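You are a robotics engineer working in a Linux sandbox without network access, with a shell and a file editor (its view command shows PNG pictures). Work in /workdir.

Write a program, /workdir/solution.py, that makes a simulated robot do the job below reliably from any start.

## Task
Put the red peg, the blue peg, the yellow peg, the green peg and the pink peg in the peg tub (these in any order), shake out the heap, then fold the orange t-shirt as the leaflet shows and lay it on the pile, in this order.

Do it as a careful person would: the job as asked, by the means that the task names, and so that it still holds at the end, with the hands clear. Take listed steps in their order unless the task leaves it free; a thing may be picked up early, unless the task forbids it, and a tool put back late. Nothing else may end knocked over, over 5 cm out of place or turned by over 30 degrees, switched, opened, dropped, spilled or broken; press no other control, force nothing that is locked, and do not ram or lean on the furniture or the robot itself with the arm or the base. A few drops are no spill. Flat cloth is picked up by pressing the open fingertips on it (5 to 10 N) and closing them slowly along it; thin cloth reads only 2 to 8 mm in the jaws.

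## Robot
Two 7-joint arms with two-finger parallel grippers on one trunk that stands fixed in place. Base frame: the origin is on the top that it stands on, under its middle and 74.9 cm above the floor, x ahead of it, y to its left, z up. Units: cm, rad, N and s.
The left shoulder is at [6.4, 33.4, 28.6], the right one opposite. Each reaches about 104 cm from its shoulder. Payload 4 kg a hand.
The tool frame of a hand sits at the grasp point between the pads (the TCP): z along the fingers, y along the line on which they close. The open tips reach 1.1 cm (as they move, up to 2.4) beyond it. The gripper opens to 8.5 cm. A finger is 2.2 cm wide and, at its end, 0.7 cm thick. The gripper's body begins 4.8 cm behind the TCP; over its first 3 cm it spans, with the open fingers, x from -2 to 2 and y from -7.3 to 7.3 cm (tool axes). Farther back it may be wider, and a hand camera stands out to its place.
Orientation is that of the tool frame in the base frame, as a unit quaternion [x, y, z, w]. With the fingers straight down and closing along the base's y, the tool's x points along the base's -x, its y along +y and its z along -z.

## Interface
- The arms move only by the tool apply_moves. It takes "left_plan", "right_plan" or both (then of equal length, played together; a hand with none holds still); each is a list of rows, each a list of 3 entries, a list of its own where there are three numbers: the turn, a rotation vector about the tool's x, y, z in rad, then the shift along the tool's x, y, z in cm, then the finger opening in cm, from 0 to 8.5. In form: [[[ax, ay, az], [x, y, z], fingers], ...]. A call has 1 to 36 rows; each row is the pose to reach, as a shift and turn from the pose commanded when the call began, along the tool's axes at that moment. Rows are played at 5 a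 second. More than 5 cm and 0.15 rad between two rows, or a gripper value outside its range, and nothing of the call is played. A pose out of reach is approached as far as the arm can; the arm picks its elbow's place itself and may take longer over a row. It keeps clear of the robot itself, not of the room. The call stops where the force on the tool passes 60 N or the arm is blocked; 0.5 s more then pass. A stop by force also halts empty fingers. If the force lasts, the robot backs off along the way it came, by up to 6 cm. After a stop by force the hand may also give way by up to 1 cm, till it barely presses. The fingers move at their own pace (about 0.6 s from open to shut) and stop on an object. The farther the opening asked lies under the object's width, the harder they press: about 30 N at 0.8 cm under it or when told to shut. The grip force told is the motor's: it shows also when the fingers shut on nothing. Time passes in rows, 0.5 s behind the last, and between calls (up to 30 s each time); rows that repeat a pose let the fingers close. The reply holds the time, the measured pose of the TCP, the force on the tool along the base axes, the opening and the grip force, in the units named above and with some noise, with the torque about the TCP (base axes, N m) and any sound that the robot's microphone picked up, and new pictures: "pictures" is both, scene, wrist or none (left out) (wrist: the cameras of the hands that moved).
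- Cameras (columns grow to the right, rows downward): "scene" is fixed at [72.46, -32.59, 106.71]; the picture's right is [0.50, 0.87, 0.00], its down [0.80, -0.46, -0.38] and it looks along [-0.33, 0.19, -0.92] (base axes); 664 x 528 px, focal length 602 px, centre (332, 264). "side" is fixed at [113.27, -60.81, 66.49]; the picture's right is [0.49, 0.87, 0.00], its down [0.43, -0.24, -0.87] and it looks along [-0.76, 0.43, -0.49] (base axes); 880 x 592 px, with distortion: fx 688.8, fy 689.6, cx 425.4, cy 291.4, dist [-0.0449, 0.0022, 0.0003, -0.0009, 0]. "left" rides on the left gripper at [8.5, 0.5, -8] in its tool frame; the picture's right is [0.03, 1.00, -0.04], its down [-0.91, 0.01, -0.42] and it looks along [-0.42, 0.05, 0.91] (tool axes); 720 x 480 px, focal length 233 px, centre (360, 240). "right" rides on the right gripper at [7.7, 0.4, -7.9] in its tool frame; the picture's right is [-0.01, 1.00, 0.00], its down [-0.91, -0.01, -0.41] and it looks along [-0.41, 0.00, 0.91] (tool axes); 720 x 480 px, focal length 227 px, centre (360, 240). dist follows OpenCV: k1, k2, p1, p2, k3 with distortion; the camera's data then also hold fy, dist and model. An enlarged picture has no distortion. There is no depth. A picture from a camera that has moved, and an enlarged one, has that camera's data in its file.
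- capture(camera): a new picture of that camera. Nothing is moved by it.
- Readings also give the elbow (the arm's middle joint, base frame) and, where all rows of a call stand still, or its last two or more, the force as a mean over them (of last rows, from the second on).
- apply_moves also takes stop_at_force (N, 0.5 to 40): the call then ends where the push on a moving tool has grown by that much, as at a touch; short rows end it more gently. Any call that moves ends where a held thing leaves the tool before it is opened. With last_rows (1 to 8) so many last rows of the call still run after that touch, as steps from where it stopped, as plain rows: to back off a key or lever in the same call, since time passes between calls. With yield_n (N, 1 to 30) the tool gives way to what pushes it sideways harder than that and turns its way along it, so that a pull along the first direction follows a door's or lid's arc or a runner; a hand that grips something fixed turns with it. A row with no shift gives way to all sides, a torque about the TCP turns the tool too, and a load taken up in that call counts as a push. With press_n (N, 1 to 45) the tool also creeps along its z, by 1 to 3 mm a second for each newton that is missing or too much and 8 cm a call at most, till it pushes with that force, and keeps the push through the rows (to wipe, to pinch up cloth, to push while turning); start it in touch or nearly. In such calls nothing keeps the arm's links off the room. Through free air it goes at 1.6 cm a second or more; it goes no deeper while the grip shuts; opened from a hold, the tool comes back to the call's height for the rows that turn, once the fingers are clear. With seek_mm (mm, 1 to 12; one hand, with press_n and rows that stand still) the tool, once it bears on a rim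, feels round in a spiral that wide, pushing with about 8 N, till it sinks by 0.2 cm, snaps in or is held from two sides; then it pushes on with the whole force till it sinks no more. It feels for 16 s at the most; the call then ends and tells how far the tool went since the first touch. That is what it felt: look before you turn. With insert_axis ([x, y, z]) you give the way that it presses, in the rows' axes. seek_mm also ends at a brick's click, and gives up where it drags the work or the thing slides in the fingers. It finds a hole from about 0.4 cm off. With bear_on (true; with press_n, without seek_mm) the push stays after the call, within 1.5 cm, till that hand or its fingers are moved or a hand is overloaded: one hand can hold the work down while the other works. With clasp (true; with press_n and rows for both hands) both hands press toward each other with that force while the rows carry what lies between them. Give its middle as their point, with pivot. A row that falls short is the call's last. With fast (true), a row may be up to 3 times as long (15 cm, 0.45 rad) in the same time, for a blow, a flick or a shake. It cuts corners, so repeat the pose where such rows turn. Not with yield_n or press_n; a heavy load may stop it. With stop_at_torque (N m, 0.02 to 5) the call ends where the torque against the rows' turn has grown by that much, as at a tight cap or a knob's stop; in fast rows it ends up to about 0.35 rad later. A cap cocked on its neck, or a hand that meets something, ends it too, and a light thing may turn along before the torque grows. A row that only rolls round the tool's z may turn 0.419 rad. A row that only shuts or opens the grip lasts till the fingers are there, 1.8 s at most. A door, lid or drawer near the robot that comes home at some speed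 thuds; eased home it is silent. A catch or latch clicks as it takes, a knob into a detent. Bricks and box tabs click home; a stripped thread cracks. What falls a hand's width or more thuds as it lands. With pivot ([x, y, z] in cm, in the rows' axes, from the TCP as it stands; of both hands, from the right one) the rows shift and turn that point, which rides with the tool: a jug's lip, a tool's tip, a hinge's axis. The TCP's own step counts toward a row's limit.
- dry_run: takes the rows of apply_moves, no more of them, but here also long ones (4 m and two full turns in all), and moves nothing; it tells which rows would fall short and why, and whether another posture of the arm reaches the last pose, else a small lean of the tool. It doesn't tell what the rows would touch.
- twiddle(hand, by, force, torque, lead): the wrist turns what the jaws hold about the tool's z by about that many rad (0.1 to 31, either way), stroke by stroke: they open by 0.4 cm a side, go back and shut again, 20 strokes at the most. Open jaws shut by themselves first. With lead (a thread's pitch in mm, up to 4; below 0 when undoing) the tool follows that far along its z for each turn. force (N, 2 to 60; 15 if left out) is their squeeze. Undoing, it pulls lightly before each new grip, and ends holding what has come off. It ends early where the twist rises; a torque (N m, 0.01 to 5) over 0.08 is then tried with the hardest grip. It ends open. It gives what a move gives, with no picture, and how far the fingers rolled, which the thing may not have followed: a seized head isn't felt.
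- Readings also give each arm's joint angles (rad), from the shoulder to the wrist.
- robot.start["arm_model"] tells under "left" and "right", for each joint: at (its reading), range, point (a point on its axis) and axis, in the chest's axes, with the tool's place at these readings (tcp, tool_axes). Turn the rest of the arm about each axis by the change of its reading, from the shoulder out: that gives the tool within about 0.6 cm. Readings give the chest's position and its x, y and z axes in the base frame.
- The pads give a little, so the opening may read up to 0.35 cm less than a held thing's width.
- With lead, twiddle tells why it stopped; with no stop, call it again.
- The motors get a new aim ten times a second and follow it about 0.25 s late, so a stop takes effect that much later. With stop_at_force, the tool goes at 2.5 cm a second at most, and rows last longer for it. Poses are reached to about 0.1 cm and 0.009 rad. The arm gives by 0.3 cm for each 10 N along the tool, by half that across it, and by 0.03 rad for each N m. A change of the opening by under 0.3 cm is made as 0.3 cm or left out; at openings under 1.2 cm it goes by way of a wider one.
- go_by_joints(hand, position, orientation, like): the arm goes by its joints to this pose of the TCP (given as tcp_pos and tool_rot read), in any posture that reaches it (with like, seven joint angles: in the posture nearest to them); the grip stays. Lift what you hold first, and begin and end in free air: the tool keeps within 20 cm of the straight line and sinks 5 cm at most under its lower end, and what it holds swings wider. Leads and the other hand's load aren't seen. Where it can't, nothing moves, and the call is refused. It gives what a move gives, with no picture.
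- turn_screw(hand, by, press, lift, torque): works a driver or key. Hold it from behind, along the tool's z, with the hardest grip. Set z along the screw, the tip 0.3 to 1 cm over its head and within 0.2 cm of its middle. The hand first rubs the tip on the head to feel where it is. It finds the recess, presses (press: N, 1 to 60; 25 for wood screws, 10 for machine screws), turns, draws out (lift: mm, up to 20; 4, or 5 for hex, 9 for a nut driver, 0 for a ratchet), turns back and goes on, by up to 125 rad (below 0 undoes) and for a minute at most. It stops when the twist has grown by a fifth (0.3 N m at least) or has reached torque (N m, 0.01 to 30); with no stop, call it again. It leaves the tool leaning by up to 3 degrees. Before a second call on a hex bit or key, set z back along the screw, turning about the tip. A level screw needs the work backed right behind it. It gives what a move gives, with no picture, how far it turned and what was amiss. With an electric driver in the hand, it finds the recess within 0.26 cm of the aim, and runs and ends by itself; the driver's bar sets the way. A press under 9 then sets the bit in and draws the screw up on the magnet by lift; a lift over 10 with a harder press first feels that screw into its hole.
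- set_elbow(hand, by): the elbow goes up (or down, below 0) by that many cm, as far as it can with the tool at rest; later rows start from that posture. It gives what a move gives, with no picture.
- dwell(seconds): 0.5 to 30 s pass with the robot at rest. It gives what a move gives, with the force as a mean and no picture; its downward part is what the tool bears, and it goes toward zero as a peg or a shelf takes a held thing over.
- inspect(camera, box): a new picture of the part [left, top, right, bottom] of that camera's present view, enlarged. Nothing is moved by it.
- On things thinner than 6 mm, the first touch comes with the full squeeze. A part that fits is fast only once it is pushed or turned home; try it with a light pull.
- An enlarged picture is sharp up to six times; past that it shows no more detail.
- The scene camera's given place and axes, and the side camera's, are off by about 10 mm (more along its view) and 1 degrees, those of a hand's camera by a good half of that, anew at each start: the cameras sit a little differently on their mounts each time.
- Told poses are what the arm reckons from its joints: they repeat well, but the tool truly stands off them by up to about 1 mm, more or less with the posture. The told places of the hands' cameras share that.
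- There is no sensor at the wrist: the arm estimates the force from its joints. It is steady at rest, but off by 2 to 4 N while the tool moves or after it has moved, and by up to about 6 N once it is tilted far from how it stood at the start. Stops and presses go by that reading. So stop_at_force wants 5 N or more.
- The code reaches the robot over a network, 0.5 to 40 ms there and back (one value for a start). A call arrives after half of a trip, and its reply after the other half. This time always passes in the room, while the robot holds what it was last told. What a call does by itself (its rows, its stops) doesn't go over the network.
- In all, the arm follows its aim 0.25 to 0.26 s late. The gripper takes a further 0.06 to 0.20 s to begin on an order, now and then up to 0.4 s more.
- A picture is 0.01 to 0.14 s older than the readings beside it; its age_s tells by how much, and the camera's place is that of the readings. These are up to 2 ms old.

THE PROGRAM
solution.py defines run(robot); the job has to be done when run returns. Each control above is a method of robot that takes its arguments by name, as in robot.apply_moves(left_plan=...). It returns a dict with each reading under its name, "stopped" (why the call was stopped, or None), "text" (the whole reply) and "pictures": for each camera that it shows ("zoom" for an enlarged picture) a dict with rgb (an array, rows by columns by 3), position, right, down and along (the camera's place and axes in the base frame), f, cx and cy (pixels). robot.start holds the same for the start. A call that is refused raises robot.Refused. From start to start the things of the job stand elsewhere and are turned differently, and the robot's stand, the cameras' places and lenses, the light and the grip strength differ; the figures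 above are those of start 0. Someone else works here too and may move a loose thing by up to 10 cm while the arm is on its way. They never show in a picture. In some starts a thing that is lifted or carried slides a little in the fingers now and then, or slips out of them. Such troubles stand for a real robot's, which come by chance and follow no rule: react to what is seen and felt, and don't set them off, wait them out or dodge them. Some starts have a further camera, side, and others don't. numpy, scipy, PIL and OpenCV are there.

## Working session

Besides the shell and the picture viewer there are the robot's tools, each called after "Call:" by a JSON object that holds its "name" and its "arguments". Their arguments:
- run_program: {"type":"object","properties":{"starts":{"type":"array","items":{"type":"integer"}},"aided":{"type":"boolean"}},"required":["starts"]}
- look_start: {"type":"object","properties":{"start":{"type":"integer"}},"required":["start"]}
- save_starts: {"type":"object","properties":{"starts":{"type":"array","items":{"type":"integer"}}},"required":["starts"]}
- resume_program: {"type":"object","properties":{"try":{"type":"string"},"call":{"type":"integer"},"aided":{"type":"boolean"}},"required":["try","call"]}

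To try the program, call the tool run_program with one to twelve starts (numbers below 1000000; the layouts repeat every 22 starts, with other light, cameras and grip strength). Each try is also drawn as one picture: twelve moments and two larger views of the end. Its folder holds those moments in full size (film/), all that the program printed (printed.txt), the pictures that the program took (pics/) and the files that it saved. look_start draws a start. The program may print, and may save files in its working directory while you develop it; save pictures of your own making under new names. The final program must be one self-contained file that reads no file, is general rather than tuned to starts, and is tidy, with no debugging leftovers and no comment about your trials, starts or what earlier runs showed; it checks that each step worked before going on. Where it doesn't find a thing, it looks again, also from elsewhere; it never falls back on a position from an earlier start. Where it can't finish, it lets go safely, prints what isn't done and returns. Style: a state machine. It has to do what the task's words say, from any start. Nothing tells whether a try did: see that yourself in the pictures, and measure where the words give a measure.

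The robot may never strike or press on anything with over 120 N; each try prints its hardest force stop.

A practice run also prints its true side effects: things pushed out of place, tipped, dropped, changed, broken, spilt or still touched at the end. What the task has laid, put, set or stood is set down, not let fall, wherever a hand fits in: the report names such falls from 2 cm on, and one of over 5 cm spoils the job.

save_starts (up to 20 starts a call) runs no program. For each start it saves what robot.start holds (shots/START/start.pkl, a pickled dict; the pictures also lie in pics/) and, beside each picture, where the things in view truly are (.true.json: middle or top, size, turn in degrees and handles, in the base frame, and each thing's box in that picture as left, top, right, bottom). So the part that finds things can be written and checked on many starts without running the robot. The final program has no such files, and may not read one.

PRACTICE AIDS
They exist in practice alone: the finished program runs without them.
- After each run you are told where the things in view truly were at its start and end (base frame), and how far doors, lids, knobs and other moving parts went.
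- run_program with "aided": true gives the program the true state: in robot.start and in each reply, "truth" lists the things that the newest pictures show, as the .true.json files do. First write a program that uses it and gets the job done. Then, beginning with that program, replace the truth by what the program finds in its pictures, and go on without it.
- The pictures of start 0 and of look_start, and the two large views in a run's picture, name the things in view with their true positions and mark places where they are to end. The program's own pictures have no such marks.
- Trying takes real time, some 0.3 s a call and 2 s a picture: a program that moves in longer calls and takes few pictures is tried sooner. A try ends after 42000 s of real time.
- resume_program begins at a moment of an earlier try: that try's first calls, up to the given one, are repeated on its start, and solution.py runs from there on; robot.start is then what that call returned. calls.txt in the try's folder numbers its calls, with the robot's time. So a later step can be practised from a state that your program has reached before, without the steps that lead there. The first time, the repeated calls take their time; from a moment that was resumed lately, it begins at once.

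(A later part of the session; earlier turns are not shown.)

```bash
cd /workdir && cat dev/src/00_head.py dev/src/40_cloth.py
```

```text
"""Put the pegs in their tub, shake out the orange t-shirt, fold it and lay it on the pile.

Lengths are in cm and angles in rad, in the robot's base frame. Job, at the end of the
file, is the state machine; Arms plans and plays its moves; Room and Shirt hold what the
pictures show.
"""
import itertools
import math
from contextlib import contextmanager
from dataclasses import dataclass, replace
from functools import partial

import cv2
import numpy as np
from scipy import ndimage
from scipy.optimize import least_squares
from scipy.spatial import cKDTree
from scipy.spatial.transform import Rotation

HANDS = ("left", "right")
SIDE = {"left": 1, "right": -1}
OTHER = {"left": "right", "right": "left"}
UP = np.array([0.0, 0.0, 1.0])
deg = math.radians


class Trouble(Exception):
    """A step did not go as planned."""


def norm(v):
    return np.linalg.norm(v, axis=-1)


def unit(v):
    v = np.asarray(v, float)
    return v / np.maximum(norm(v), 1e-9)[..., None]


def along(angle):
    return np.stack([np.cos(angle), np.sin(angle)], -1)


def angle_of(v):
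    v = np.asarray(v, float)
    return np.arctan2(v[..., 1], v[..., 0])


def across(v):
    """The level direction a quarter turn to the left of v."""
    v = np.asarray(v, float)
    return np.stack([-v[..., 1], v[..., 0]], -1)


def wrap(angle, period=2 * math.pi):
    return (angle + period / 2) % period - period / 2


def over(value, limit=0.0):
    return np.maximum(value - limit, 0.0)


def xyz(xy, z):
    xy = np.asarray(xy, float)[..., :2]
    return np.concatenate([xy, np.broadcast_to(z, xy.shape[:-1])[..., None]], -1)


@dataclass
class Frame:
    """A place on the table with a direction; local points are (ahead, to the left)."""
    origin: np.ndarray
    angle: float

    @property
    def ahead(self):
        return along(self.angle)

    @property
    def left(self):
        return across(self.ahead)

    def world(self, local):
        return self.origin + np.asarray(local, float) @ np.array([self.ahead, self.left])

    def local(self, world):
        return (np.asarray(world, float) - self.origin) @ np.array([self.ahead, self.left]).T

    def near(self, other, distance=1.5, turn=deg(5)):
        return norm(self.origin - other.origin) < distance and abs(wrap(self.angle - other.angle)) < turn

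    def corners(self, size):
        return self.world(np.array([[1, 1], [1, -1], [-1, -1], [-1, 1]]) * np.asarray(size) / 2)


# ---------------------------------------------------------------- handling cloth

def uncrossed(angle):
    """The direction from the right hand to the left one, counted so that the arms don't cross on the way to another."""
    return math.pi / 2 + wrap(angle - math.pi / 2)


@dataclass
class Fold:
    """A spot of the cloth, where and how high it is to be let go, and how far the open fingers then stroke on."""
    spot: Spot
    target: np.ndarray
    height: float
    stroke: float


class Cloth:
    """Pinches, lifts, shakes and lays cloth."""

    def __init__(self, arms, room):
        self.arms, self.room = arms, room

    def holds(self, hand, least=0.0):
        return self.arms.grip[hand] == 0 and self.arms.opening(hand) > max(least, 0.08)

    def check_held(self, hands):
        if not all(map(self.holds, hands)):
            raise Trouble("the cloth left the fingers")

    def finger_levels(self, spot):
        """What each open finger would come down on at a spot; where it has no room, that counts as endlessly high."""
        room = self.room
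        corners = np.array([[spot.at + side * reach * spot.inward + edge * across(spot.inward) for edge in (-1.3, 1.3)
                             for reach in (spot.opening / 2, spot.opening / 2 + 1)] for side in (1, -1)])
        free = room.grid.at(room.top, corners) & (norm(corners[..., None, :] - POSTS).min(-1) > 6.0)
        for frame, size in ((room.tub, TUB), (room.leaflet, LEAFLET)):
            free &= (np.abs(frame.local(corners)) > np.add(size, 2) / 2).any(-1)
        return np.where(free, room.surface(corners), np.inf).max(1)

    def level_spot(self, spot, toward=None):
        """The spot, moved inward or toward a point as far as is needed for both fingers to stand on one level."""
        for shift in np.arange(0, 4.6, 0.5):
            moved = replace(spot, at=spot.at + shift * (spot.inward if toward is None else unit(toward - spot.at)))
            first, second = self.finger_levels(moved)
            if first == second < np.inf:
                any_way = (self.finger_levels(replace(moved, inward=across(spot.inward))) == first).all()
                return moved if any_way else replace(moved, slack=min(spot.slack, deg(15)))
        return spot

    def over_spot(self, spot, height):
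        level = np.nan_to_num(self.finger_levels(spot), posinf=self.room.surface(spot.at)).max()
        return Way(xyz(spot.at, level + spot.thickness + height), spot.opening, float(angle_of(spot.inward)), spot.slack,
                   scoop=spot.scoop * spot.inward)

    def pinch(self, spots, then, clearance=12.0):
        """Press the open fingertips on each spot and close them along the cloth."""
        arms = self.arms
        if any(np.isinf(self.finger_levels(spot)).any() for spot in spots.values()):
            raise Trouble("the fingers have no room there")
        presses = {hand: self.over_spot(spot, 0.15) for hand, spot in spots.items()}
        arms.travel({hand: self.over_spot(spot, 5.0) for hand, spot in spots.items()}, clearance,
                    {hand: [presses[hand]] + then[hand] for hand in spots})
        arms.go({hand: [way] for hand, way in presses.items()}, then, pace=(1.8, 0.1), hold=1)
        pressed = {hand: np.r_[spots[hand].at, max(way.at[2], arms.tip(hand)[2] - 0.3), arms.pose(hand)[3:]]
                   for hand, way in presses.items()}
        for attempt in range(3):
            shut = {}
            for hand, pose in pressed.items():
                jaws = across(along(pose[3]))
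                slide = 0.3 * pose[6] * (jaws @ spots[hand].inward) * jaws
                shut[hand] = [pose + [*slide, -0.3 - 0.25 * over(pose[4:6] @ along(pose[3])), 0, 0, 0, -pose[6]]]
            arms.play(shut)
            pressed = {hand: pose + [*(0.7 * spots[hand].inward), -0.25 * (arms.force(hand)[2] < 12), 0, 0, 0, 0.5]
                       for hand, pose in pressed.items() if not self.holds(hand, spots[hand].least * (attempt < 2))}
            if not pressed:
                return
            if attempt < 2:
                arms.play({hand: [pose + [0, 0, 2, 0, 0, 0, 0]] * 3 + [pose] * 2 for hand, pose in pressed.items()})
        raise Trouble("the fingers closed on nothing")

    def let_go(self, hands, opening=4.0, strokes=None):
        """Open the fingers, stroke on with them to turn the pinched edge over if `strokes` tells so, and lift them."""
        arms = self.arms
        arms.nudge({hand: 0.1 * UP for hand in hands}, grip=opening)
        ends = {hand: Way(arms.tip(hand) + xyz(strokes[hand] if strokes else (0, 0), 0.0), opening, arms.pose(hand)[3] + math.pi / 2,
                          tilt=deg(63), cant=deg(56), lean=arms.pose(hand)[4:6]) for hand in hands}
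        if strokes:
            arms.go({hand: [end] for hand, end in ends.items()}, pace=(1.6, 0.1))
        arms.go({hand: [replace(end, at=end.at + 7 * UP, slack=deg(15))] for hand, end in ends.items()})

    def swing(self, fold):
        """The ways of a pinched edge as it is folded over; the last one is the end of the stroke."""
        spot, target, room = fold.spot, fold.target, self.room
        start, level, landing = spot.bite, room.surface(spot.at), room.surface(target) + fold.height
        t = np.array([0.17, 0.35, 0.55, 0.78, 1.0])
        share = 0.3 * (1 - np.cos(math.pi * t)) + 0.4 * t
        arc = xyz(start + share[:, None] * (target - start),
                  level + share * (landing - level) + (0.36 * norm(target - start) + 0.5) * np.sin(math.pi * t))
        return [Way(point, 0.0, float(angle_of(spot.inward)), min(spot.slack + deg(15), deg(90)), deg(56), deg(48), rigid=2.0)
                for point in (*arc, xyz(target + self.free_stroke(target, spot.inward, fold.stroke), landing))]

    def free_stroke(self, start, direction, most):
        """As much of a stroke as keeps the fingers off the things on the table."""
        lengths = np.arange(0, most + 0.1, 0.5)
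        free = self.room.grid.at(self.room.clear, start[:2] + (lengths[:, None] + 2.0) * direction) > 2.0
        return lengths[np.logical_and.accumulate(free)].max(initial=0.0) * direction

    def folders(self, folds):
        """The cost of making these folds at once, and which hand is to make which."""
        choices = []
        for hands in itertools.permutations(HANDS, len(folds)):
            ways = {hand: [self.over_spot(fold.spot, 0.0), *self.swing(fold)[2::3]] for hand, fold in zip(hands, folds)}
            choices.append((self.arms.cost(ways), dict(zip(hands, folds))))
        return min(choices, key=lambda choice: choice[0])

    def fold(self, folds):
        ways = {hand: self.swing(fold) for hand, fold in folds.items()}
        self.pinch({hand: fold.spot for hand, fold in folds.items()}, ways)
        self.lay(ways, 3.5, (3.2, 0.13))

    def lay(self, ways, opening, pace=STEADY):
        """Carry the cloth through all ways but the last, let go of it and stroke on to the last."""
        self.arms.go({hand: path[:-1] for hand, path in ways.items()}, {hand: path[-1:] for hand, path in ways.items()}, pace=pace)
        self.check_held(ways)
        self.let_go(ways, opening, {hand: path[-1].at - path[-2].at for hand, path in ways.items()})

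    def line(self):
        """The middle of the two hands, the direction from the right to the left one, and their distance."""
        left, right = (self.arms.tip(hand) for hand in HANDS)
        return (left + right) / 2, float(angle_of(left - right)), float(norm(left - right))

    @staticmethod
    def abreast(start, *stops):
        """Both hands' ways through stops given like `line`, with the arms never crossing."""
        stops = [np.r_[middle, uncrossed(angle), span] for middle, angle, span in (start, *stops)]
        ways = {hand: [] for hand in HANDS}
        for a, b in zip(stops, stops[1:]):
            count = max(1, math.ceil(norm(b[:3] - a[:3]) / 22), math.ceil(abs(b[3] - a[3]) / deg(25)))
            for stop, hand in itertools.product(np.linspace(a, b, count + 1)[1:], HANDS):
                ways[hand].append(Way(stop[:3] + SIDE[hand] * xyz(along(stop[3]) * stop[4] / 2, 0.0), turn=(b[3] - a[3]) / count))
        return ways

    def stretch(self, widest):
        """Draw the hands apart till the cloth is taut."""
        middle, angle, span = self.line()
        if widest > span + 1:
            self.arms.go(self.abreast(self.line(), (middle, angle, widest)), pace=(1.2, 0.1), stop_at_force=6)
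        self.check_held(HANDS)
        return self.line()[2] - 1.2

    def shake(self, hands, direction, size, times):
        beat = size * np.array([[*direction, -1.0], [*direction, -1.0], [0, 0, 0], [0, 0, 0]])
        self.arms.nudge({hand: np.tile(beat, (times, 1)) for hand in hands}, pace=(14.0, 0.44))
        self.check_held(hands)


STAND_OFF = 2.8


@dataclass
class Tray:
    """A board with a load, which is slid over the table between the flat sides of the shut fingers."""
    arms: Arms
    board: str                  # the names of its frame and of its load's in the room
    load: str
    size: tuple
    load_size: tuple
    top: float
    home: Frame = None
    came_from: Frame = None

    @property
    def frame(self):
        return getattr(self.arms.room, self.board)

    def things(self, frame):
        """The frames of the board and of its load with the board in that frame, or nowhere if it is None."""
        load = getattr(self.arms.room, self.load)
        load = frame and Frame(frame.world(self.frame.local(load.origin)), load.angle + frame.angle - self.frame.angle)
        return {self.load: load, self.board: frame}

    def stands_at(self, frame):
        for name, thing in self.things(frame).items():
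            setattr(self.arms.room, name, thing)
        self.arms.room.update()

    def holds(self):
        """The pairs of points, in the board's frame, at which the left and the right hand could clasp it."""
        for axis, side, offset in itertools.product((0, 1), (1, -1), (-1, 0, 1)):
            out, beside = np.eye(2)[axis], np.eye(2)[1 - axis]
            reach = offset * min(self.size[1 - axis] / 2 - 3.5, 9.5)
            yield reach * beside + np.outer([side, -side], out) * (self.size[axis] / 2 + 1.0)

    def on_the_way(self, shift, turn, share):
        """Where the board is, and its angle, after a share of a slide, which bows away from the robot."""
        bow = np.minimum(np.abs(shift), (7.0, 0.0)) / 2 * math.sin(math.pi * share)
        return self.frame.origin + share * shift + bow, self.frame.angle + share * turn

    def stands(self, avoid=()):
        """Places round the board's, and the cost of sliding it to each without meeting certain points."""
        x, y, turn = (a.ravel() for a in np.mgrid[-42:43:3, -42:43:3, -90:91:15])
        start = Places(self.frame.origin, self.frame.angle)
        halfway, stands = (Places(*self.on_the_way(np.c_[x, y], np.radians(turn), share)) for share in (0.5, 1))
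        outline, room = Frame(np.zeros(2), 0.0).corners(np.add(self.size, 4)), self.arms.room
        cost = 0.4 * np.min([sum(pair_strain(p.at(left + out * (left - right)), p.at(right + out * (right - left)))
                                 for p in (start, stands) for out in (0, 0.45)) for left, right in self.holds()], 0)
        with room.as_if(**self.things(None)):
            cost += 2 * sum(places.crowding(room, outline, (4.0, 4.0)) for places in (stands, halfway))
        cost += 0.3 * over(2.5, np.min([room.grid.at(room.inland, stands.at(corner)) for corner in outline], 0))
        cost += 3 * over(8.0, room.grid.at(room.inland, stands.at(self.frame.local(getattr(room, self.load).origin))))
        cost += 10 * over(18.0, stands.origin[:, 0])
        cost += 100 * (np.minimum(stands.gap(self.size, avoid), halfway.gap(self.size, avoid)) < 2.5)
        return stands, np.where(np.hypot(x, y) + np.abs(turn) > 0, cost + 1.0 + 0.03 * np.hypot(x, y) + 0.025 * np.abs(turn), 0)

    def ways(self, hold, frames, gap=0.0, height=0.05):
        out, turns = unit(hold[0] - hold[1]), np.diff([frame.angle for frame in (frames[0], *frames)])
        return {hand: [Way(xyz(frame.world(point + SIDE[hand] * gap * out), self.arms.room.table + height), 0.0,
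                           frame.angle + angle_of(out) + math.pi / 2, deg(15), deg(6), deg(56), turn=turn, lean=np.zeros(2),
                           beside=(self.things(frame)[self.load], self.load_size, self.top), rigid=2.0 * (gap < STAND_OFF))
                       for frame, turn in zip(frames, turns)] for hand, point in zip(HANDS, hold)}

    def above(self, hold, frame):
        return {hand: replace(path[0], tilt=deg(42)) for hand, path in self.ways(hold, [frame], STAND_OFF, 10.5).items()}

    def plan(self, goal):
        """The cost of sliding the board to a goal, the best hold for it and the frames on the way."""
        start, costs = self.frame, []
        shift, turn = goal.origin - start.origin, wrap(goal.angle - start.angle)
        frames = [Frame(*self.on_the_way(shift, turn, share))
                  for share in np.linspace(0, 1, 2 + int(max(abs(turn) / deg(16), norm(shift) / 12)))]
        likely = sorted(self.holds(), key=lambda hold: sum(pair_strain(*xyz(f.world(hold), 0.0)) for f in (start, goal)))
        with self.arms.room.as_if(**self.things(None)):
            for hold in likely[:4]:
                first, slide, last = self.above(hold, start), self.ways(hold, frames, 1.5), self.above(hold, frames[-1])
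                costs.append(self.arms.plan({hand: [first[hand], *slide[hand], last[hand]] for hand in HANDS}, False)[1])
        return min(costs), likely[np.argmin(costs)], frames

    def slide(self, goal):
        arms = self.arms
        _, hold, frames = self.plan(goal)
        self.home, self.came_from = self.home or self.frame, self.frame
        beside, onward = self.ways(hold, frames[:1], STAND_OFF), self.ways(hold, frames, 0.5)
        with arms.room.as_if(**self.things(None)):
            arms.travel(self.above(hold, self.frame), 16.0, {hand: beside[hand] + onward[hand] for hand in HANDS})
            arms.go(beside, onward, pace=GENTLE)
            poses = arms.plan(onward)[0]
            arms.play({hand: path[:1] for hand, path in poses.items()}, (1.2, 0.1))
            arms.play({hand: path[:1] for hand, path in poses.items()}, hold=4, clasp=True, press_n=14)
            clasped = self.feel(hold, self.frame.angle)
            for hand, path in poses.items():
                path[:, :2] = [frame.world(frames[0].local(arms.tip(hand)[:2])) for frame in frames]
            try:
                if clasped:
                    arms.play(poses, (1.4, 0.06), hold=2, clasp=True, press_n=18)
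            finally:
                clasped = clasped and self.feel(hold, goal.angle)
            outward = xyz(unit(np.subtract(*self.frame.world(hold))), 0.05)
            arms.nudge({hand: 2.0 * SIDE[hand] * outward for hand in HANDS}, pace=GENTLE)
            beside = self.ways(hold, [self.frame], STAND_OFF, 0.6)
            arms.go({hand: [*beside[hand], way] for hand, way in self.above(hold, self.frame).items()})
        if not clasped:
            raise Trouble("the hands did not hold the board")

    def feel(self, hold, angle):
        """Note where the board stands between the hands, turned to about that angle; returns whether they are on it."""
        left, right = ((tcp + 2.0 * axes[:, 2])[:2] for tcp, axes in map(self.arms.tool, HANDS))
        angle += wrap(angle_of(left - right) - angle_of(hold[0] - hold[1]) - angle)
        self.stands_at(Frame(Frame((left + right) / 2, angle).world(-hold.mean(0)), angle))
        return abs(norm(left - right) - norm(hold[0] - hold[1])) < 1.8

    def slide_home(self):
        """Slide the board back to where it stood, or only turn it if it has more than one hold's turn to go."""
        turn = wrap(self.home.angle - self.frame.angle)
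        self.slide(self.home if abs(turn) < deg(100) else replace(self.frame, angle=self.frame.angle + turn / 2))

    def is_home(self):
        return not self.home or self.frame.near(self.home, 2.5, deg(8))
```

```bash
cd /workdir && cat dev/src/50_job.py dev/src/70_fold.py dev/src/90_tail.py
```

```text
# ---------------------------------------------------------------- the job

# How far ahead in its frame, and how high, the hands are while hanging cloth is laid down.
LAY_BY_HEM = ((42.5, 46), (42.5, 38), (39.5, 32), (6.5, 2.2), (1.5, 1.0))
LAY_BY_SHOULDERS = ((0, 44), (0, 36), (3, 30), (32, 2.2), (37, 1.0))
LAY_ON_PILE = ((14.6, 25), (14.6, 21), (10.1, 17.7), (-4.7, 4.2), (-7.7, 1.2), (-12.7, 1.2))
LAY_BY_DIAGONAL = ((27, 34), (27, 24), (4, 2.5), (0, 1.5))
LAY_BY_ONE_END = ((40, 52), (40, 44), (3, 5), (0, 2))
COLLAR_ON_PILE = np.array([(11.3, 5.1), (11.3, -5.1)])
FOLDINGS = 4
TUB_SLOTS = ((-3.4, 0.0), (3.4, 0.0), (0.0, 0.0), (-1.7, 1.0), (1.7, 1.0))


class Job:
    """The state machine. Each state is a method that does one step, checks it and returns the next state."""

    def __init__(self, robot):
        self.room = Room()
        self.arms = Arms(robot, self.room)
        self.eyes = Eyes(self.arms)
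        self.cloth = Cloth(self.arms, self.room)
        self.pile = Tray(self.arms, "pile", "pile", PILE_BOARD, PILE, PILE_TOP)
        self.board = Tray(self.arms, "board", "tub", PEG_BOARD, TUB, TUB_TOP)
        self.undone = ["put the pegs in the tub", "shake out the heap", "fold the t-shirt", "lay it neatly on the pile"]
        self.fallback = self.survey
        self.visits = {}
        self.views = []
        self.stowed, self.peg_places = 0, []
        self.pegs = self.peg = self.peg_in_hand = None
        self.shirt = self.laid = self.frame = self.layout = self.cover = self.after_pile = None
        self.widest = 0.0
        self.stands_tried = []

    def run(self):
        state = self.survey
        while state:
            try:
                state = state()
            except Trouble as trouble:
                print(f"{state.__name__}: {trouble}")
                remedies = ((self.recover, 16), (self.give_up, 1), (self.stop, 3))
                state = next((remedy for remedy, most in remedies if self.again(remedy.__name__, most)), None)
        if self.undone:
            print("Not done: " + "; ".join(self.undone))

    def again(self, what, most):
        """Count an attempt at something; false once there have been more than `most`."""
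        self.visits[what] = self.visits.get(what, 0) + 1
        return self.visits[what] <= most

    def done(self, *steps):
        self.undone = [step for step in self.undone if step not in steps]

    # ---- getting out of trouble

    def recover(self):
        self.clear_hands()
        return self.fallback

    def give_up(self):
        self.fallback, self.after_pile = self.stop, self.return_board
        self.clear_hands()
        return self.return_pile

    def stop(self):
        self.fallback = self.stop
        self.clear_hands()

    def clear_hands(self):
        """Set down whatever is held, open the fingers and take both hands to their rests."""
        arms, room = self.arms, self.room
        full = [hand for hand in HANDS if arms.grip[hand] < 2 and arms.opening(hand) > arms.grip[hand] + 0.08
                and arms.tip(hand)[2] > room.highest(arms.tip(hand), 1.0) + 2.5]
        if full and self.again("set down", 2):
            tips = np.array([arms.tip(hand) for hand in full])
            shifts = room.grid.xy[::2, ::2].reshape(-1, 2) - tips[:, :2].mean(0)
            cost = norm(shifts) + sum(5 * strain(hand, tip + xyz(shifts, 0.0))
                                      + 9 * over(10.0, room.grid.at(np.minimum(room.clear, room.inland), tip[:2] + shifts))
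                                      for hand, tip in zip(full, tips))
            places = tips[:, :2] + shifts[np.argmin(cost)]
            arms.go({hand: [Way(xyz(place, z), arms.grip[hand]) for z in (max(tips[:, 2].max(), room.table + 8), room.table + 7)]
                     for hand, place in zip(full, places)})
            arms.nudge({hand: (room.surface(place) + 0.6 - arms.tip(hand)[2]) * UP for hand, place in zip(full, places)},
                       pace=(0.5, 0.1), stop_at_force=7)
        self.visits["set down"] = 0
        arms.nudge({hand: 0.3 * UP for hand in HANDS}, grip=2.8)
        if self.again("go to rest", 3):
            if any(norm(arms.tip(hand) - REST[hand]) > 2 for hand in HANDS) and self.visits["go to rest"] != 2:
                arms.part()
            arms.travel({}, 16.0)
        else:
            for hand in sorted(HANDS, key=lambda h: SIDE[h] * arms.tip(h)[1]):
                arms.unwind(hand, [*REST[hand], azimuth(hand, REST[hand]), 0, 0])
        self.visits["go to rest"] = 0

    # ---- looking

    def look(self, points, height, anew):
        """A view of places on the table from about that far above them; if `anew`, rather by the other camera."""
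        arms, eyes, points = self.arms, self.eyes, xyz(points, self.room.table)
        way = Way((points.min(0) + points.max(0)) / 2 + height * UP, 4.0, sees=points)
        hand = min(HANDS, key=lambda h: arms.cost({h: [way]}) + 0.005 * norm(arms.tip(h) - way.at)
                   + 100 * eyes.glare[h] + 9 * (anew and h == eyes.last_used))
        arms.travel({hand: way}, 16.0)
        return eyes.take(hand)

    def see_tray(self, tray, find):
        """Look for a board where it should stand, then where it came from, till it shows in the middle of a view."""
        expected = aimed = found = tray.frame
        for height in (36.0, 44.0, 40.0, 52.0, 44.0):
            view = self.look(aimed.corners(np.add(tray.size, 10)), height, not found)
            found = find(view, self.room, aimed)
            if not found:
                aimed = tray.came_from if aimed is expected and tray.came_from else expected
                continue
            tray.stands_at(Frame(found.origin, aimed.angle + wrap(found.angle - aimed.angle, math.pi)))
            if norm(found.origin - aimed.origin) < 6:
                return view
            aimed = tray.frame
        raise Trouble(f"the {tray.board} is not to be seen")

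    def survey(self):
        arms = self.arms
        if not self.again("survey", 3):
            return self.stop
        arms.rise(41.0)
        self.views, shift = [], 7.0 * (self.visits["survey"] - 1)
        self.visits["study pile"] = self.visits["look for pegs"] = 0
        for k, (x, y, z, heading, tilt) in enumerate(((48, 25, 48, 0, 40), (40, 22, 46, 90, 22), (44, 24, 35, -50, 14))):
            poses = {hand: [x + shift, SIDE[hand] * (y + shift), z, SIDE[hand] * deg(heading),
                            *(deg(tilt) * along(SIDE[hand] * deg(heading)))] for hand in HANDS}
            if k == 0:
                for hand in sorted(HANDS, key=lambda h: SIDE[h] * arms.tip(h)[1]):
                    arms.unwind(hand, poses[hand])
            else:
                arms.play({hand: [np.array([*pose, 4.0])] for hand, pose in poses.items()}, BRISK, hold=1)
            self.views += [self.eyes.take(hand) for hand in HANDS]
        self.eyes.balance(self.views)
        self.eyes.calibrate(self.views)
        return self.touch_table if self.room.survey(self.views) else self.survey

    def touch_table(self):
        """Feel for the table's height at a bare place."""
        arms, room = self.arms, self.room
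        bare = room.grid.depth(room.bare & (room.clear > 0))
        places = xyz(room.grid.xy[bare > 5], 0.0)
        costs = {hand: strain(hand, places) + 0.03 * norm(places[:, :2] - room.heap) + 0.3 * over(11.0, bare[bare > 5])
                 for hand in HANDS}
        ways = {hand: Way(places[np.argmin(costs[hand])] + 2.5 * UP, 0.0, 0.0, deg(90), tilt=0.0) for hand in HANDS}
        hand = min(HANDS, key=lambda h: arms.cost({h: [ways[h]]}))
        arms.travel({hand: ways[hand]}, 16.0)
        if not arms.nudge({hand: -5.5 * UP}, pace=(0.25, 0.1), stop_at_force=6):
            raise Trouble("the table was not felt")
        room.table = arms.tip(hand)[2] + 0.13
        arms.nudge({hand: 4 * UP})
        return self.choose_peg

    # ---- pegs

    def choose_peg(self):
        """See which pegs are still outside the tub and pick the next one."""
        room = self.room
        self.fallback = self.choose_peg
        if not self.again("look for pegs", 5):
            return self.survey if self.again("search for pegs", 1) else self.study_pile
        doubts = self.visits["look for pegs"] - 1
        view = self.look(room.board.corners((36, 30)) + 8 * min(doubts, 1) * along(2.0 * doubts), 38.0 + 4 * doubts, doubts > 0)
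        tub = find_tub(view, room)
        room.tub = tub or room.tub
        board = find_board(view, room, room.board)
        room.board = board if board and board.near(room.board, 12.0, deg(45)) else room.board
        room.update()
        self.pegs, all_in = find_pegs(view, room, Grid(room.board, (76, 66), 0.2)), self.stowed >= len(PEG_COLOURS)
        left = [peg for peg in self.pegs if self.tries(peg) < (6 if peg.whole and not all_in else 2)
                and (not all_in or peg.whole and norm(peg.frame.origin - room.board.origin) < 30)]
        if tub and all_in and not left:
            self.done("put the pegs in the tub")
            return self.study_pile
        if not (tub and left):
            return self.choose_peg
        self.peg = min(left, key=lambda p: self.tries(p) + 1.5 * (not p.whole) + norm(p.frame.origin - tub.origin) / 50)
        self.peg_places.append(self.peg.frame.origin)
        self.visits["look for pegs"] *= not self.peg.whole
        return self.take_peg if self.again("peg", 22) else self.stop

    def tries(self, peg):
        """How often a hand has gone for a peg at that place."""
        return sum(norm(place - peg.frame.origin) < 3 for place in self.peg_places)

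    def take_peg(self):
        """Look at the peg from close above till the hand is well placed, and pick it up."""
        arms, peg = self.arms, self.peg
        others = [other for other in self.pegs if other is not peg]

        def way(height):
            shift, opening, level = peg_grip(peg, others, self.room)
            return Way(xyz(peg.frame.world((shift, 0)), level + height), opening, peg.frame.angle + math.pi / 2,
                       deg(10), deg(42 if self.tries(self.peg) < 3 else 56), deg(16))

        stowing = self.in_tub(TUB_FLOOR + 0.5)
        hand = min(HANDS, key=lambda h: arms.cost({h: [way(9.0), way(0.5)]}) + arms.cost({h: [stowing]})
                   + 4 * self.visits.get((peg.colour, h), 0) + 40 * self.eyes.glare[h])
        self.again((peg.colour, hand), 0)
        for _ in range(3):
            arms.travel({hand: way(9.0)}, 14.0, {hand: [way(0.5)]})
            aimed, seen = peg, find_pegs(self.eyes.take(hand), self.room, Grid(peg.frame, (30, 30), 0.1))
            peg = min(seen, key=lambda p: norm(p.frame.origin - aimed.frame.origin), default=None)
            if not peg or norm(peg.frame.origin - aimed.frame.origin) > (12 if peg.colour == aimed.colour else 2.5):
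                return self.choose_peg
            off = np.abs(aimed.frame.local(peg.frame.origin))
            if off[1] < 0.8 and off[0] < 0.8 + abs(PEG_LENGTH - peg.length) / 2:
                peg = peg if peg.length > PEG_LENGTH - 0.8 else aimed
                break
        arms.go({hand: [way(3.0)]}, {hand: [way(0.5)]})
        touched = arms.go({hand: [way(0.5)]}, pace=GENTLE, stop_at_force=8)
        arms.nudge({hand: (0.3 if touched else -0.1) * UP}, grip=0.6)
        if not 0.8 < arms.opening(hand) < 2.6:
            arms.nudge({hand: [0.3 * UP, 0.3 * UP, 8 * UP]}, grip=4.0)
            return self.choose_peg
        pose = arms.pose(hand)
        self.peg_in_hand = (peg.frame.origin - pose[:2]) @ along(pose[3]), pose[4:6] @ along(pose[3])
        arms.go({hand: [replace(way(8.0), grip=0.6)]})
        return self.stow_peg

    def in_tub(self, height, offset=0.0, pitch=0.0):
        """The way of a hand that holds a peg over the next free slot of the tub."""
        room, slot = self.room, TUB_SLOTS[min(self.stowed, 4)][0]
        return Way(xyz(room.tub.world((slot, 0)) - offset, room.table + height), 0.6, room.tub.angle,
                   pitch=pitch, tilt=0.0, cant=deg(16))

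    def stow_peg(self):
        """Lower the peg, as level as it lay, into the next free slot of the tub."""
        arms, room = self.arms, self.room
        hand = min(HANDS, key=arms.grip.get)
        layer, (ahead, pitch) = TUB_SLOTS[min(self.stowed, 4)][1], self.peg_in_hand
        kept = float(np.clip(pitch, -deg(28), deg(28)))
        way = partial(self.in_tub, pitch=kept)
        for _ in range(3):
            arms.travel({hand: way(12.0)}, 9.0, {hand: [way(TUB_FLOOR + 1)]})
            tub = find_tub(self.eyes.take(hand), room)
            if not (tub and 1.5 < norm(tub.origin - room.tub.origin) < 12):
                break
            room.tub = tub
            room.update()
        if arms.opening(hand) < 0.8:
            raise Trouble("the peg left the fingers")
        offset = ahead * along(arms.pose(hand)[3])
        lowest = way(TUB_FLOOR + 0.5 + max(layer, PEG_LENGTH / 2 * math.sin(abs(pitch - kept))), offset)
        arms.go({hand: [way(TUB_TOP + 1.5, offset)]}, {hand: [lowest]})
        arms.go({hand: [lowest]}, pace=(0.4, 0.1), stop_at_force=7)
        arms.nudge({hand: 0.1 * UP}, grip=2.7)
        arms.go({hand: [replace(way(8.0, offset), grip=2.7)]})
        self.stowed += 1
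        self.visits["look for pegs"] = 0
        return self.choose_peg


    # ---- folding

    def fold_sides(self):
        """Fold each side over by its hem corner and by its sleeve's seam, so that the sleeve lies back on it."""
        cloth, shirt, frame = self.cloth, self.shirt, self.frame
        self.done("shake out the heap")
        self.visits["lay"] = self.visits["tuck"] = 0
        if not self.again("fold", FOLDINGS + 1):
            return self.give_up
        foot = np.mean([shirt.edge(frame.world((5, 0)), side * frame.left) for side in (1, -1)], 0)
        axis = unit(frame.world(shirt.collar(frame).mean(0)) - foot)
        self.frame = frame = Frame(foot - 5 * axis, float(angle_of(axis)))
        for k, side in enumerate((1, -1)):
            shirt, inward = self.see_shirt() if k else shirt, -side * frame.left
            sleeve = min(17.0, side * frame.local(shirt.edge(frame.world((33, 0)), -inward))[1] - 1.3)
            seam = Spot(frame.world((33, side * sleeve)), inward, 3.0)
            hem = self.corner_spot(shirt.corners(frame, deg(135))[k], frame.ahead, inward)
            folds = []
            for spot, crease, stroke in ((cloth.level_spot(seam), 9.25, 1.0), (hem, 8.55, 3.2)):
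                ahead, left = frame.local(spot.bite)
                folds.append(Fold(spot, frame.world((ahead, 2 * side * crease - left)), 1.5, stroke))
            together, singly = cloth.folders(folds), [cloth.folders([fold]) for fold in folds]
            for _, work in [together] if together[0] < singly[0][0] + singly[1][0] + 10 else singly:
                cloth.fold(work)
        return self.fold_hem

    def fold_hem(self):
        """Check the strip that the sides have left, and fold its hem up to the collar."""
        self.fallback = self.fold_hem
        shirt = self.see_shirt()
        frame, size = shirt.rectangle(self.frame.angle)
        if size[0] < FOLDED[0] + 4:
            return self.check_packet
        self.measures = dict(length=size[0], width=size[1], out=shirt.sticks_out(frame, size), off=self.frame.local(frame.origin)[1], **{f"w{v}": norm(shirt.edge(frame.world((v - 21, 0)), frame.left) - shirt.edge(frame.world((v - 21, 0)), -frame.left)) for v in (3, 20, 35)})  # DEV
        if self.overhang().max() > 0 and self.again("tuck", 3):
            return self.tuck
        if not (self.good_enough(abs(size[1] - FOLDED[1]) - 2.2, NECK[0] - 2.5 - size[0], shirt.sticks_out(frame, size) - 2.5)
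                and self.again("fold the hem", 9)):
            return self.shake_out
        crease, folds = size[0] / 2 - FOLDED[0] - 0.8, []
        for side in (1, -1):
            spot = self.cloth.level_spot(Spot(shirt.rear_corner(frame, side) + 0.9 * frame.ahead, frame.ahead, 3.8, deg(30), 0.1))
            ahead, left = frame.local(spot.bite)
            folds.append(Fold(spot, frame.world((2 * crease - ahead, left)), 2.2, 4.5))
        self.cloth.fold(self.cloth.folders(folds)[1])
        self.frame = frame
        self.laid = frame.world([(-4, 13), (25, 13), (25, -13), (-4, -13)])
        return self.check_packet

    def overhang(self):
        """How much too far each point of the strip's outline lies from its middle line or from its side."""
        outline, (strip, size) = self.shirt.outline, self.shirt.rectangle(self.frame.angle)
        return np.maximum(np.abs(self.frame.local(outline)[:, 1]) - FOLDED[1] / 2 - 1.6,
                          np.abs(strip.local(outline)[:, 1]) - size[1] / 2 - 1.3)

    def tuck(self):
        """Fold in what still stands out at a side of the strip."""
        frame = self.frame
        ahead, left = frame.local(self.shirt.outline[np.argmax(self.overhang())])
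        side = np.sign(left)
        spot = self.cloth.level_spot(Spot(frame.world((ahead, left - 0.8 * side)), -side * frame.left, 3.0))
        target = frame.world((ahead, side * np.clip(17.0 - abs(left), 1.0, 5.5)))
        self.cloth.fold(self.cloth.folders([Fold(spot, target, 2.2, 2.5)])[1])
        return self.fold_hem

    def good_enough(self, *excesses):
        """Whether no measure is over its limit; the last attempt at folding is judged less strictly."""
        return max(excesses) < (0.0 if self.visits["fold"] < FOLDINGS else 1.5)

    def check_packet(self):
        """Check the folded shirt, wherever it lies."""
        self.fallback = self.check_packet
        shirt = self.see_shirt(0.8)
        if self.on_pile().mean() > 0.1:
            return self.check_pile
        self.cover, self.pile.top = None, PILE_TOP
        self.frame, size = shirt.rectangle(self.frame.angle)
        self.measures = dict(length=size[0], width=size[1], out=shirt.sticks_out(self.frame, size), fill=shirt.area / size.prod())  # DEV
        neat = self.good_enough(*np.abs(size - FOLDED) - 2.2, shirt.sticks_out(self.frame, size) - 1.6)
        if neat and not shirt.face_up:
            return self.fetch_pile if self.again("fetch the pile", 9) else self.give_up
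        self.after_pile = self.shake_out
        return self.return_pile

    # ---- the pile

    def on_pile(self):
        """Which of the shirt's points lie over the pile."""
        return (np.abs(self.room.pile.local(self.shirt.points)) < np.divide(PILE, 2)).all(1)

    def see_pile(self):
        """Find the pile, by the t-shirt if that covers it."""
        def under_shirt(view, room, near):
            shirt = Shirt(view, room, Grid(near, (60, 60), 0.25), PILE_TOP + 1.2)
            return shirt.found and Frame(Frame(shirt.centre, near.angle).world(-self.cover), near.angle)

        self.see_tray(self.pile, find_pile if self.cover is None else under_shirt)
        return self.room.pile

    def closed_end(self, side):
        """The spots at which the hands take the folded shirt."""
        return {hand: Spot(self.shirt.rear_corner(self.frame, SIDE[hand] * side) + self.frame.ahead, self.frame.ahead,
                           5.5, deg(15), 0.1, deg(12), 0.62) for hand in HANDS}

    def carry(self, spots, pile):
        """The ways of the hands that lift the folded shirt by its closed end and lay it on a pile, turned over."""
        left, right = (spots[hand].bite for hand in HANDS)
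        middle, angle, span, ahead = (left + right) / 2, float(angle_of(left - right)), norm(left - right), self.frame.ahead
        side, table = -np.sign(across(ahead) @ (left - right)), self.room.table
        stops = [(xyz(middle + v * ahead, table + z), angle, span) for v, z in ((0, 0), (4.5, 8), (13, 19), (14, 30))]
        shorter, aside = FOLDED[0] - np.ptp(self.shirt.outline @ ahead), -self.frame.local(middle)[1]
        slant = 0.5 * wrap(self.frame.angle + math.pi / 2 - angle, math.pi)
        lane = Frame(pile.world((shorter / 2 + 0.2, aside + 8 * slant)), pile.angle + slant)
        stops += [(xyz(lane.world((v, 0)), table + PILE_TOP + z), lane.angle + side * math.pi / 2, span - 0.2) for v, z in LAY_ON_PILE]
        (lifted, *_), (arrived, final, _) = stops[3:5]
        if lifted[0] + arrived[0] < 50:
            stops.insert(4, (np.r_[27.0, (lifted + arrived)[1:] / 2], np.mean(uncrossed(np.r_[angle, final])), span))
        ways = self.cloth.abreast(*stops)
        for left, right in zip(*ways.values()):
            for way in (left, right):
                way.jaws, way.slack, way.rigid = angle_of(left.at - right.at) + math.pi / 2, deg(15), 25.0
                way.cant, way.lean = deg(16 if way.at[2] < table + PILE_TOP + 2 else 48), np.zeros(2)
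        return ways

    def carrying(self, pile):
        """The cost of laying the folded shirt on the pile in that frame, and the hands' side there."""
        choices = []
        with self.room.as_if(pile=pile):
            for side in (1, -1):
                spots = self.closed_end(-side)
                _, worst, total = self.arms.plan({hand: [self.cloth.over_spot(spots[hand], 0.0), *path]
                                                  for hand, path in self.carry(spots, pile).items()}, from_here=False)
                choices.append((worst + 0.3 * total, side))
        return min(choices)

    def fetch_pile(self):
        """Slide the pile to where both hands can lay the shirt on it, if they can't where it stands."""
        pile = self.see_pile()
        stands = sorted(((cost + self.carrying(stand)[0] + 8 * sum(stand.near(tried) for tried in self.stands_tried), stand)
                         for cost, stand, _ in self.layout.pile_stands(7, walk(self.shirt.outline, 5.0)[0])),
                        key=lambda stand: stand[0])
        least, stand = np.inf, pile
        for cost, other in stands:
            if cost < least and not other.near(pile):
                cost += 1.5 * self.pile.plan(other)[0]
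            if cost < least:
                least, stand = cost, other
        self.stands_tried.append(stand)
        if not stand.near(pile):
            self.pile.slide(stand)
            if not self.see_pile().near(stand, 2.5, deg(8)):
                return self.check_packet
        return self.lay_on_pile

    def lay_on_pile(self):
        """Lift the folded shirt by its closed end and lay it down the other way, so that it is turned over."""
        cloth, pile = self.cloth, self.room.pile
        self.frame = self.see_shirt(0.8).rectangle(self.frame.angle)[0]
        spots = self.closed_end(-self.carrying(pile)[1])
        ways = self.carry(spots, pile)
        cloth.pinch(spots, ways, 15.0)
        self.laid = pile.corners((32, 28))
        carry, lay = ({hand: path[part] for hand, path in ways.items()} for part in np.s_[:-5, -5:])
        self.arms.go(carry, lay, pace=(3.0, 0.12), hold=2)
        cloth.check_held(HANDS)
        cloth.lay(lay, 4.5, GENTLE)
        self.stands_tried, self.visits["straighten"] = [], 0
        return self.check_pile

    def check_pile(self):
        """Check that the shirt lies neatly on the pile, with its edges on the pile's and its collar on top, in the middle."""
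        pile, shirt = self.room.pile, self.see_shirt(PILE_TOP + 1.2)
        self.cover, self.pile.top = pile.local(shirt.centre), FULL_PILE_TOP - 1
        frame, size = shirt.rectangle(pile.angle)
        off_edges = np.abs(pile.local(frame.corners(size)) - pile.local(pile.corners(PILE))).max()
        off_middle = np.abs(shirt.neckline(frame) - COLLAR_ON_PILE)[:, 1].max()
        self.measures = dict(collar=off_middle, length=size[0], width=size[1], dv=pile.local(frame.origin)[0], du=pile.local(frame.origin)[1], turn=math.degrees(frame.angle - pile.angle), edges=off_edges, out=shirt.sticks_out(frame, size), pull=self.collar_pull()[0], nu=shirt.neckline(pile)[:, 1].mean(), nv=shirt.neckline(pile)[:, 0].mean())  # DEV
        if shirt.face_up and off_edges < 5 and 1.6 < self.collar_pull()[0] < 7 and self.again("straighten", 3):
            return self.straighten
        square = np.abs(size - FOLDED - 0.2).max() < 2.2 and off_edges < 2.4 and shirt.sticks_out(frame, size) < 1.5
        if square and shirt.face_up and off_middle < 2.4:
            self.done("fold the t-shirt", "lay it neatly on the pile")
        elif self.visits["fold"] < FOLDINGS and self.again("take back", 6):
            return self.take_back
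        self.after_pile = self.return_board
        return self.return_pile

    def collar_pull(self):
        """How far a tip of the collar wants to be pulled outward or ahead, on which side, and its shift on the pile."""
        shifts = COLLAR_ON_PILE - self.shirt.neckline(self.room.pile)
        return max((norm(over(shift * (1, side))), side, shift) for side, shift in zip((1, -1), shifts))

    def straighten(self):
        """Draw the shirt's upper half into line by one shoulder, and draw out the crease that this leaves by the other."""
        _, side, shift = self.collar_pull()
        self.pull_shoulder(side, np.maximum(shift, (-0.8, -np.inf)))
        if abs(shift[1]) > 2:
            self.see_shirt(PILE_TOP + 1.2)
            self.pull_shoulder(-side, np.array([0.35 * abs(shift[1]), 0.0]))
        return self.check_pile

    def pull_shoulder(self, side, shift):
        cloth, pile = self.cloth, self.room.pile
        left, right = pile.world(self.shirt.neckline(pile))
        neck = Frame((left + right) / 2, angle_of(left - right) - math.pi / 2)
        spot = Spot(self.shirt.nearest(neck.world((-0.9, 6.6 * side))) - 0.9 * neck.ahead, -neck.ahead, 3.0, deg(30))
        start, level = pile.local(spot.bite), self.room.table + PILE_TOP
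        ways = [Way(xyz(pile.world(start + share * shift + (ahead, 0)), level + height), 0.0, neck.angle,
                    deg(45), deg(56), deg(48), rigid=5.0)
                for share, ahead, height in ((0.2, -0.3, 4.5), (1.1, -0.3, 4.5), (1, 0, 1), (1, 2.5, 1))]
        hand = min(HANDS, key=lambda h: self.arms.cost({h: [cloth.over_spot(spot, 0.0), *ways]}))
        cloth.pinch({hand: spot}, {hand: ways}, 15.0)
        cloth.lay({hand: ways}, 3.0, (1.5, 0.1))
        return self.check_pile

    def take_back(self):
        """Lift the shirt off the pile and put it down where it was folded, to begin anew."""
        arms, cloth, room = self.arms, self.cloth, self.room
        points = self.shirt.points[self.shirt.grid.depth(self.shirt.mask)[self.shirt.mask] > 3]
        spot = Spot(points[np.argmin(norm(points - room.pile.origin))], room.pile.ahead, 5.0, thickness=0.2)
        spot = cloth.level_spot(spot, self.shirt.centre)
        ways = [Way(xyz(xy, room.table + z)) for xy, z in ((spot.at, 42), (self.frame.origin, 42), (self.frame.origin, 6))]
        hand = min(HANDS, key=lambda h: arms.cost({h: [cloth.over_spot(spot, 0.0), *ways]}))
        cloth.pinch({hand: spot}, {hand: ways}, 18.0)
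        self.laid = self.frame.corners((36, 36))
        arms.go({hand: ways})
        cloth.check_held([hand])
        cloth.let_go([hand], 5.5)
        return self.check_packet

    def return_pile(self):
        self.fallback = self.return_pile
        return self.put_back(self.pile, self.see_pile, self.after_pile)

    def return_board(self):
        self.fallback = self.return_board
        return self.put_back(self.board, self.see_board, self.stop)

    def put_back(self, tray, see, then):
        """Slide a board back to where it stood, and see that it stands there."""
        step = f"put the {tray.board} back in its place"
        if tray.home and self.again(step, 5):
            see()
            if not tray.is_home():
                tray.slide_home()
                return self.fallback
        elif not tray.is_home():
            self.undone.append(step)
        self.visits[step], self.fallback = 0, then
        return then

def run(robot):
    Job(robot).run()
```

```bash
cd /workdir && grep -n '^==\|!!' runs/043_start123/log.txt | cut -c1-150 | head -90; cat tools/cl.sh; cat tools/pick.py
```

```text
1:== survey t=0 c0
14:== touch_table t=22.7 c11
18:   c15 [40s] t=35.1 apply_m23 R[67.3,-13.6,-0.1] h75 l[-0,-0] o0.0 F[0,2,3] sw3 !! stopped in row 12 (right hand): TOUCH
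21:== choose_peg t=35.8 c16
24:== take_peg t=39.8 c18
32:== stow_peg t=52.2 c25
39:== choose_peg t=59.5 c31
42:== take_peg t=64.5 c33
49:== stow_peg t=74.9 c39
56:== choose_peg t=82.9 c45
59:== take_peg t=88.0 c47
66:== stow_peg t=98.3 c53
73:== choose_peg t=105.7 c59
76:== take_peg t=110.0 c61
83:== stow_peg t=119.4 c67
90:== choose_peg t=126.8 c73
93:== take_peg t=131.3 c75
100:== stow_peg t=139.3 c81
101:   c82 [178s] t=140.9 apply_m8 R[28.7,-17,10.9] h-50 l[-5,14] o0.6 F[0,0,0] sw3 !! stopped in row 5 (right hand): the held thing left the tool
103:== recover t=140.9 c82
104:== clear_hands t=140.9 c82
108:== choose_peg t=145.5 c85
111:== take_peg t=149.0 c87
118:== stow_peg t=159.3 c93
125:== choose_peg t=167.0 c99
128:== study_pile t=171.9 c101
132:== make_room t=176.1 c103
134:== shake_out t=176.1 c103
138:== trail t=180.9 c106
150:== trail t=207.9 c117
164:== relay t=233.0 c130
171:   c137 [1342s] t=251.0 apply_m5 L[38.3,0.3,38.5] h0 l[9,-9] o0.28 F[1,-4,-2] sw0 R[62.6,-41.7,38.5] h45 l[9,-1] o0.32 F[-1,3,-1] sw1 !! stopped i
177:== judge t=260.9 c142
182:== lay_by_hem t=264.2 c145
183:== relay t=264.2 c145
188:   c150 [1703s] t=278.5 apply_m3 L[44.5,-2.9,50.7] h105 l[17,-35] o0.32 F[3,-0,-1] sw0 R[59.5,-28.3,50.8] h105 l[24,2] o0.36 F[-2,4,-1] sw2 !! sto
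194:== judge t=290.7 c155
201:== lay_by_hem t=295.2 c160
202:== relay t=295.2 c160
213:== judge t=319.7 c170
218:== fold_sides t=323.1 c173
236:== fold_hem t=359.0 c190
249:== check_packet t=380.5 c201
254:== fetch_pile t=384.7 c204
255:== see_pile t=384.7 c204
268:== recover t=418.3 c214
269:== clear_hands t=418.3 c214
273:== check_packet t=424.6 c217
278:== fetch_pile t=427.7 c220
279:== see_pile t=427.7 c220
290:== see_pile t=453.0 c229
294:== lay_on_pile t=455.9 c231
307:== check_pile t=483.9 c243
312:== return_pile t=487.7 c246
313:== see_pile t=487.7 c246
326:== recover t=511.0 c255
327:== clear_hands t=511.0 c255
331:== return_pile t=518.6 c258
332:== see_pile t=518.6 c258
346:== recover t=526.5 c263
347:== clear_hands t=526.5 c263
349:== return_pile t=529.0 c264
350:== see_pile t=529.0 c264
362:== recover t=535.5 c267
363:== clear_hands t=535.5 c267
365:== return_pile t=537.3 c268
366:== see_pile t=537.3 c268
378:== recover t=543.9 c271
379:== clear_hands t=543.9 c271
381:== return_pile t=545.7 c272
382:== see_pile t=545.7 c272
394:== recover t=552.3 c275
395:== clear_hands t=552.3 c275
397:== return_pile t=554.1 c276
398:== return_board t=554.1 c276
399:== stop t=554.1 c276
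400:== clear_hands t=554.1 c276
#!/bin/bash
# cl.sh RUN start:from-to ...
r=$(printf %03d $1); shift
for a in "$@"; do s=${a%%:*}; x=${a#*:}; echo "## $s"; awk -v a=${x%-*} -v b=${x#*-} '{ if (match($0,/^   c[0-9]+/)) n=substr($1,2)+0; if (n>=a && n<=b && $0 !~ /^==/) print }' /workdir/runs/${r}_start$s/log.txt | sed -E 's/\[[0-9]+s\] t=[0-9.]+ //; s/^ +//; s/ qL.*//; s/apply_m/m/; s/# open.*//; s/ sw[0-5]\b//g' | cut -c1-${W:-200}; done
"""tools/pick.py RUN start:call ... -> larger top views"""
import sys; sys.path.insert(0,'/workdir/tools')
from pk import *
run=int(sys.argv[1]); ims=[]; C=float(os.environ.get('C',0.125)); Z=float(os.environ.get('Z',56))
for a in sys.argv[2:]:
    p=list(map(int,a.split(':'))); r,s,c=([run]+p)[-3:]
    d=load(f"/workdir/runs/{r:03d}_start{s}/p{c:03d}.pkl"); t=d['truth'].get('orange t-shirt')
    im,px=ortho(d,t['centre'] if t else np.mean(d['mem']['job']['laid'],0),(Z,Z),C,t['centre'][2] if t else 0.3)
    label(im,f"{a} {d['state']} "+(f"open {t['lies_open']} top {t['top_z']-d['mem']['room']['table']:.1f}" if t else '')); ims.append(im)
sheet(ims,'/workdir/view/a.png',int(os.environ.get('N',4)))
```

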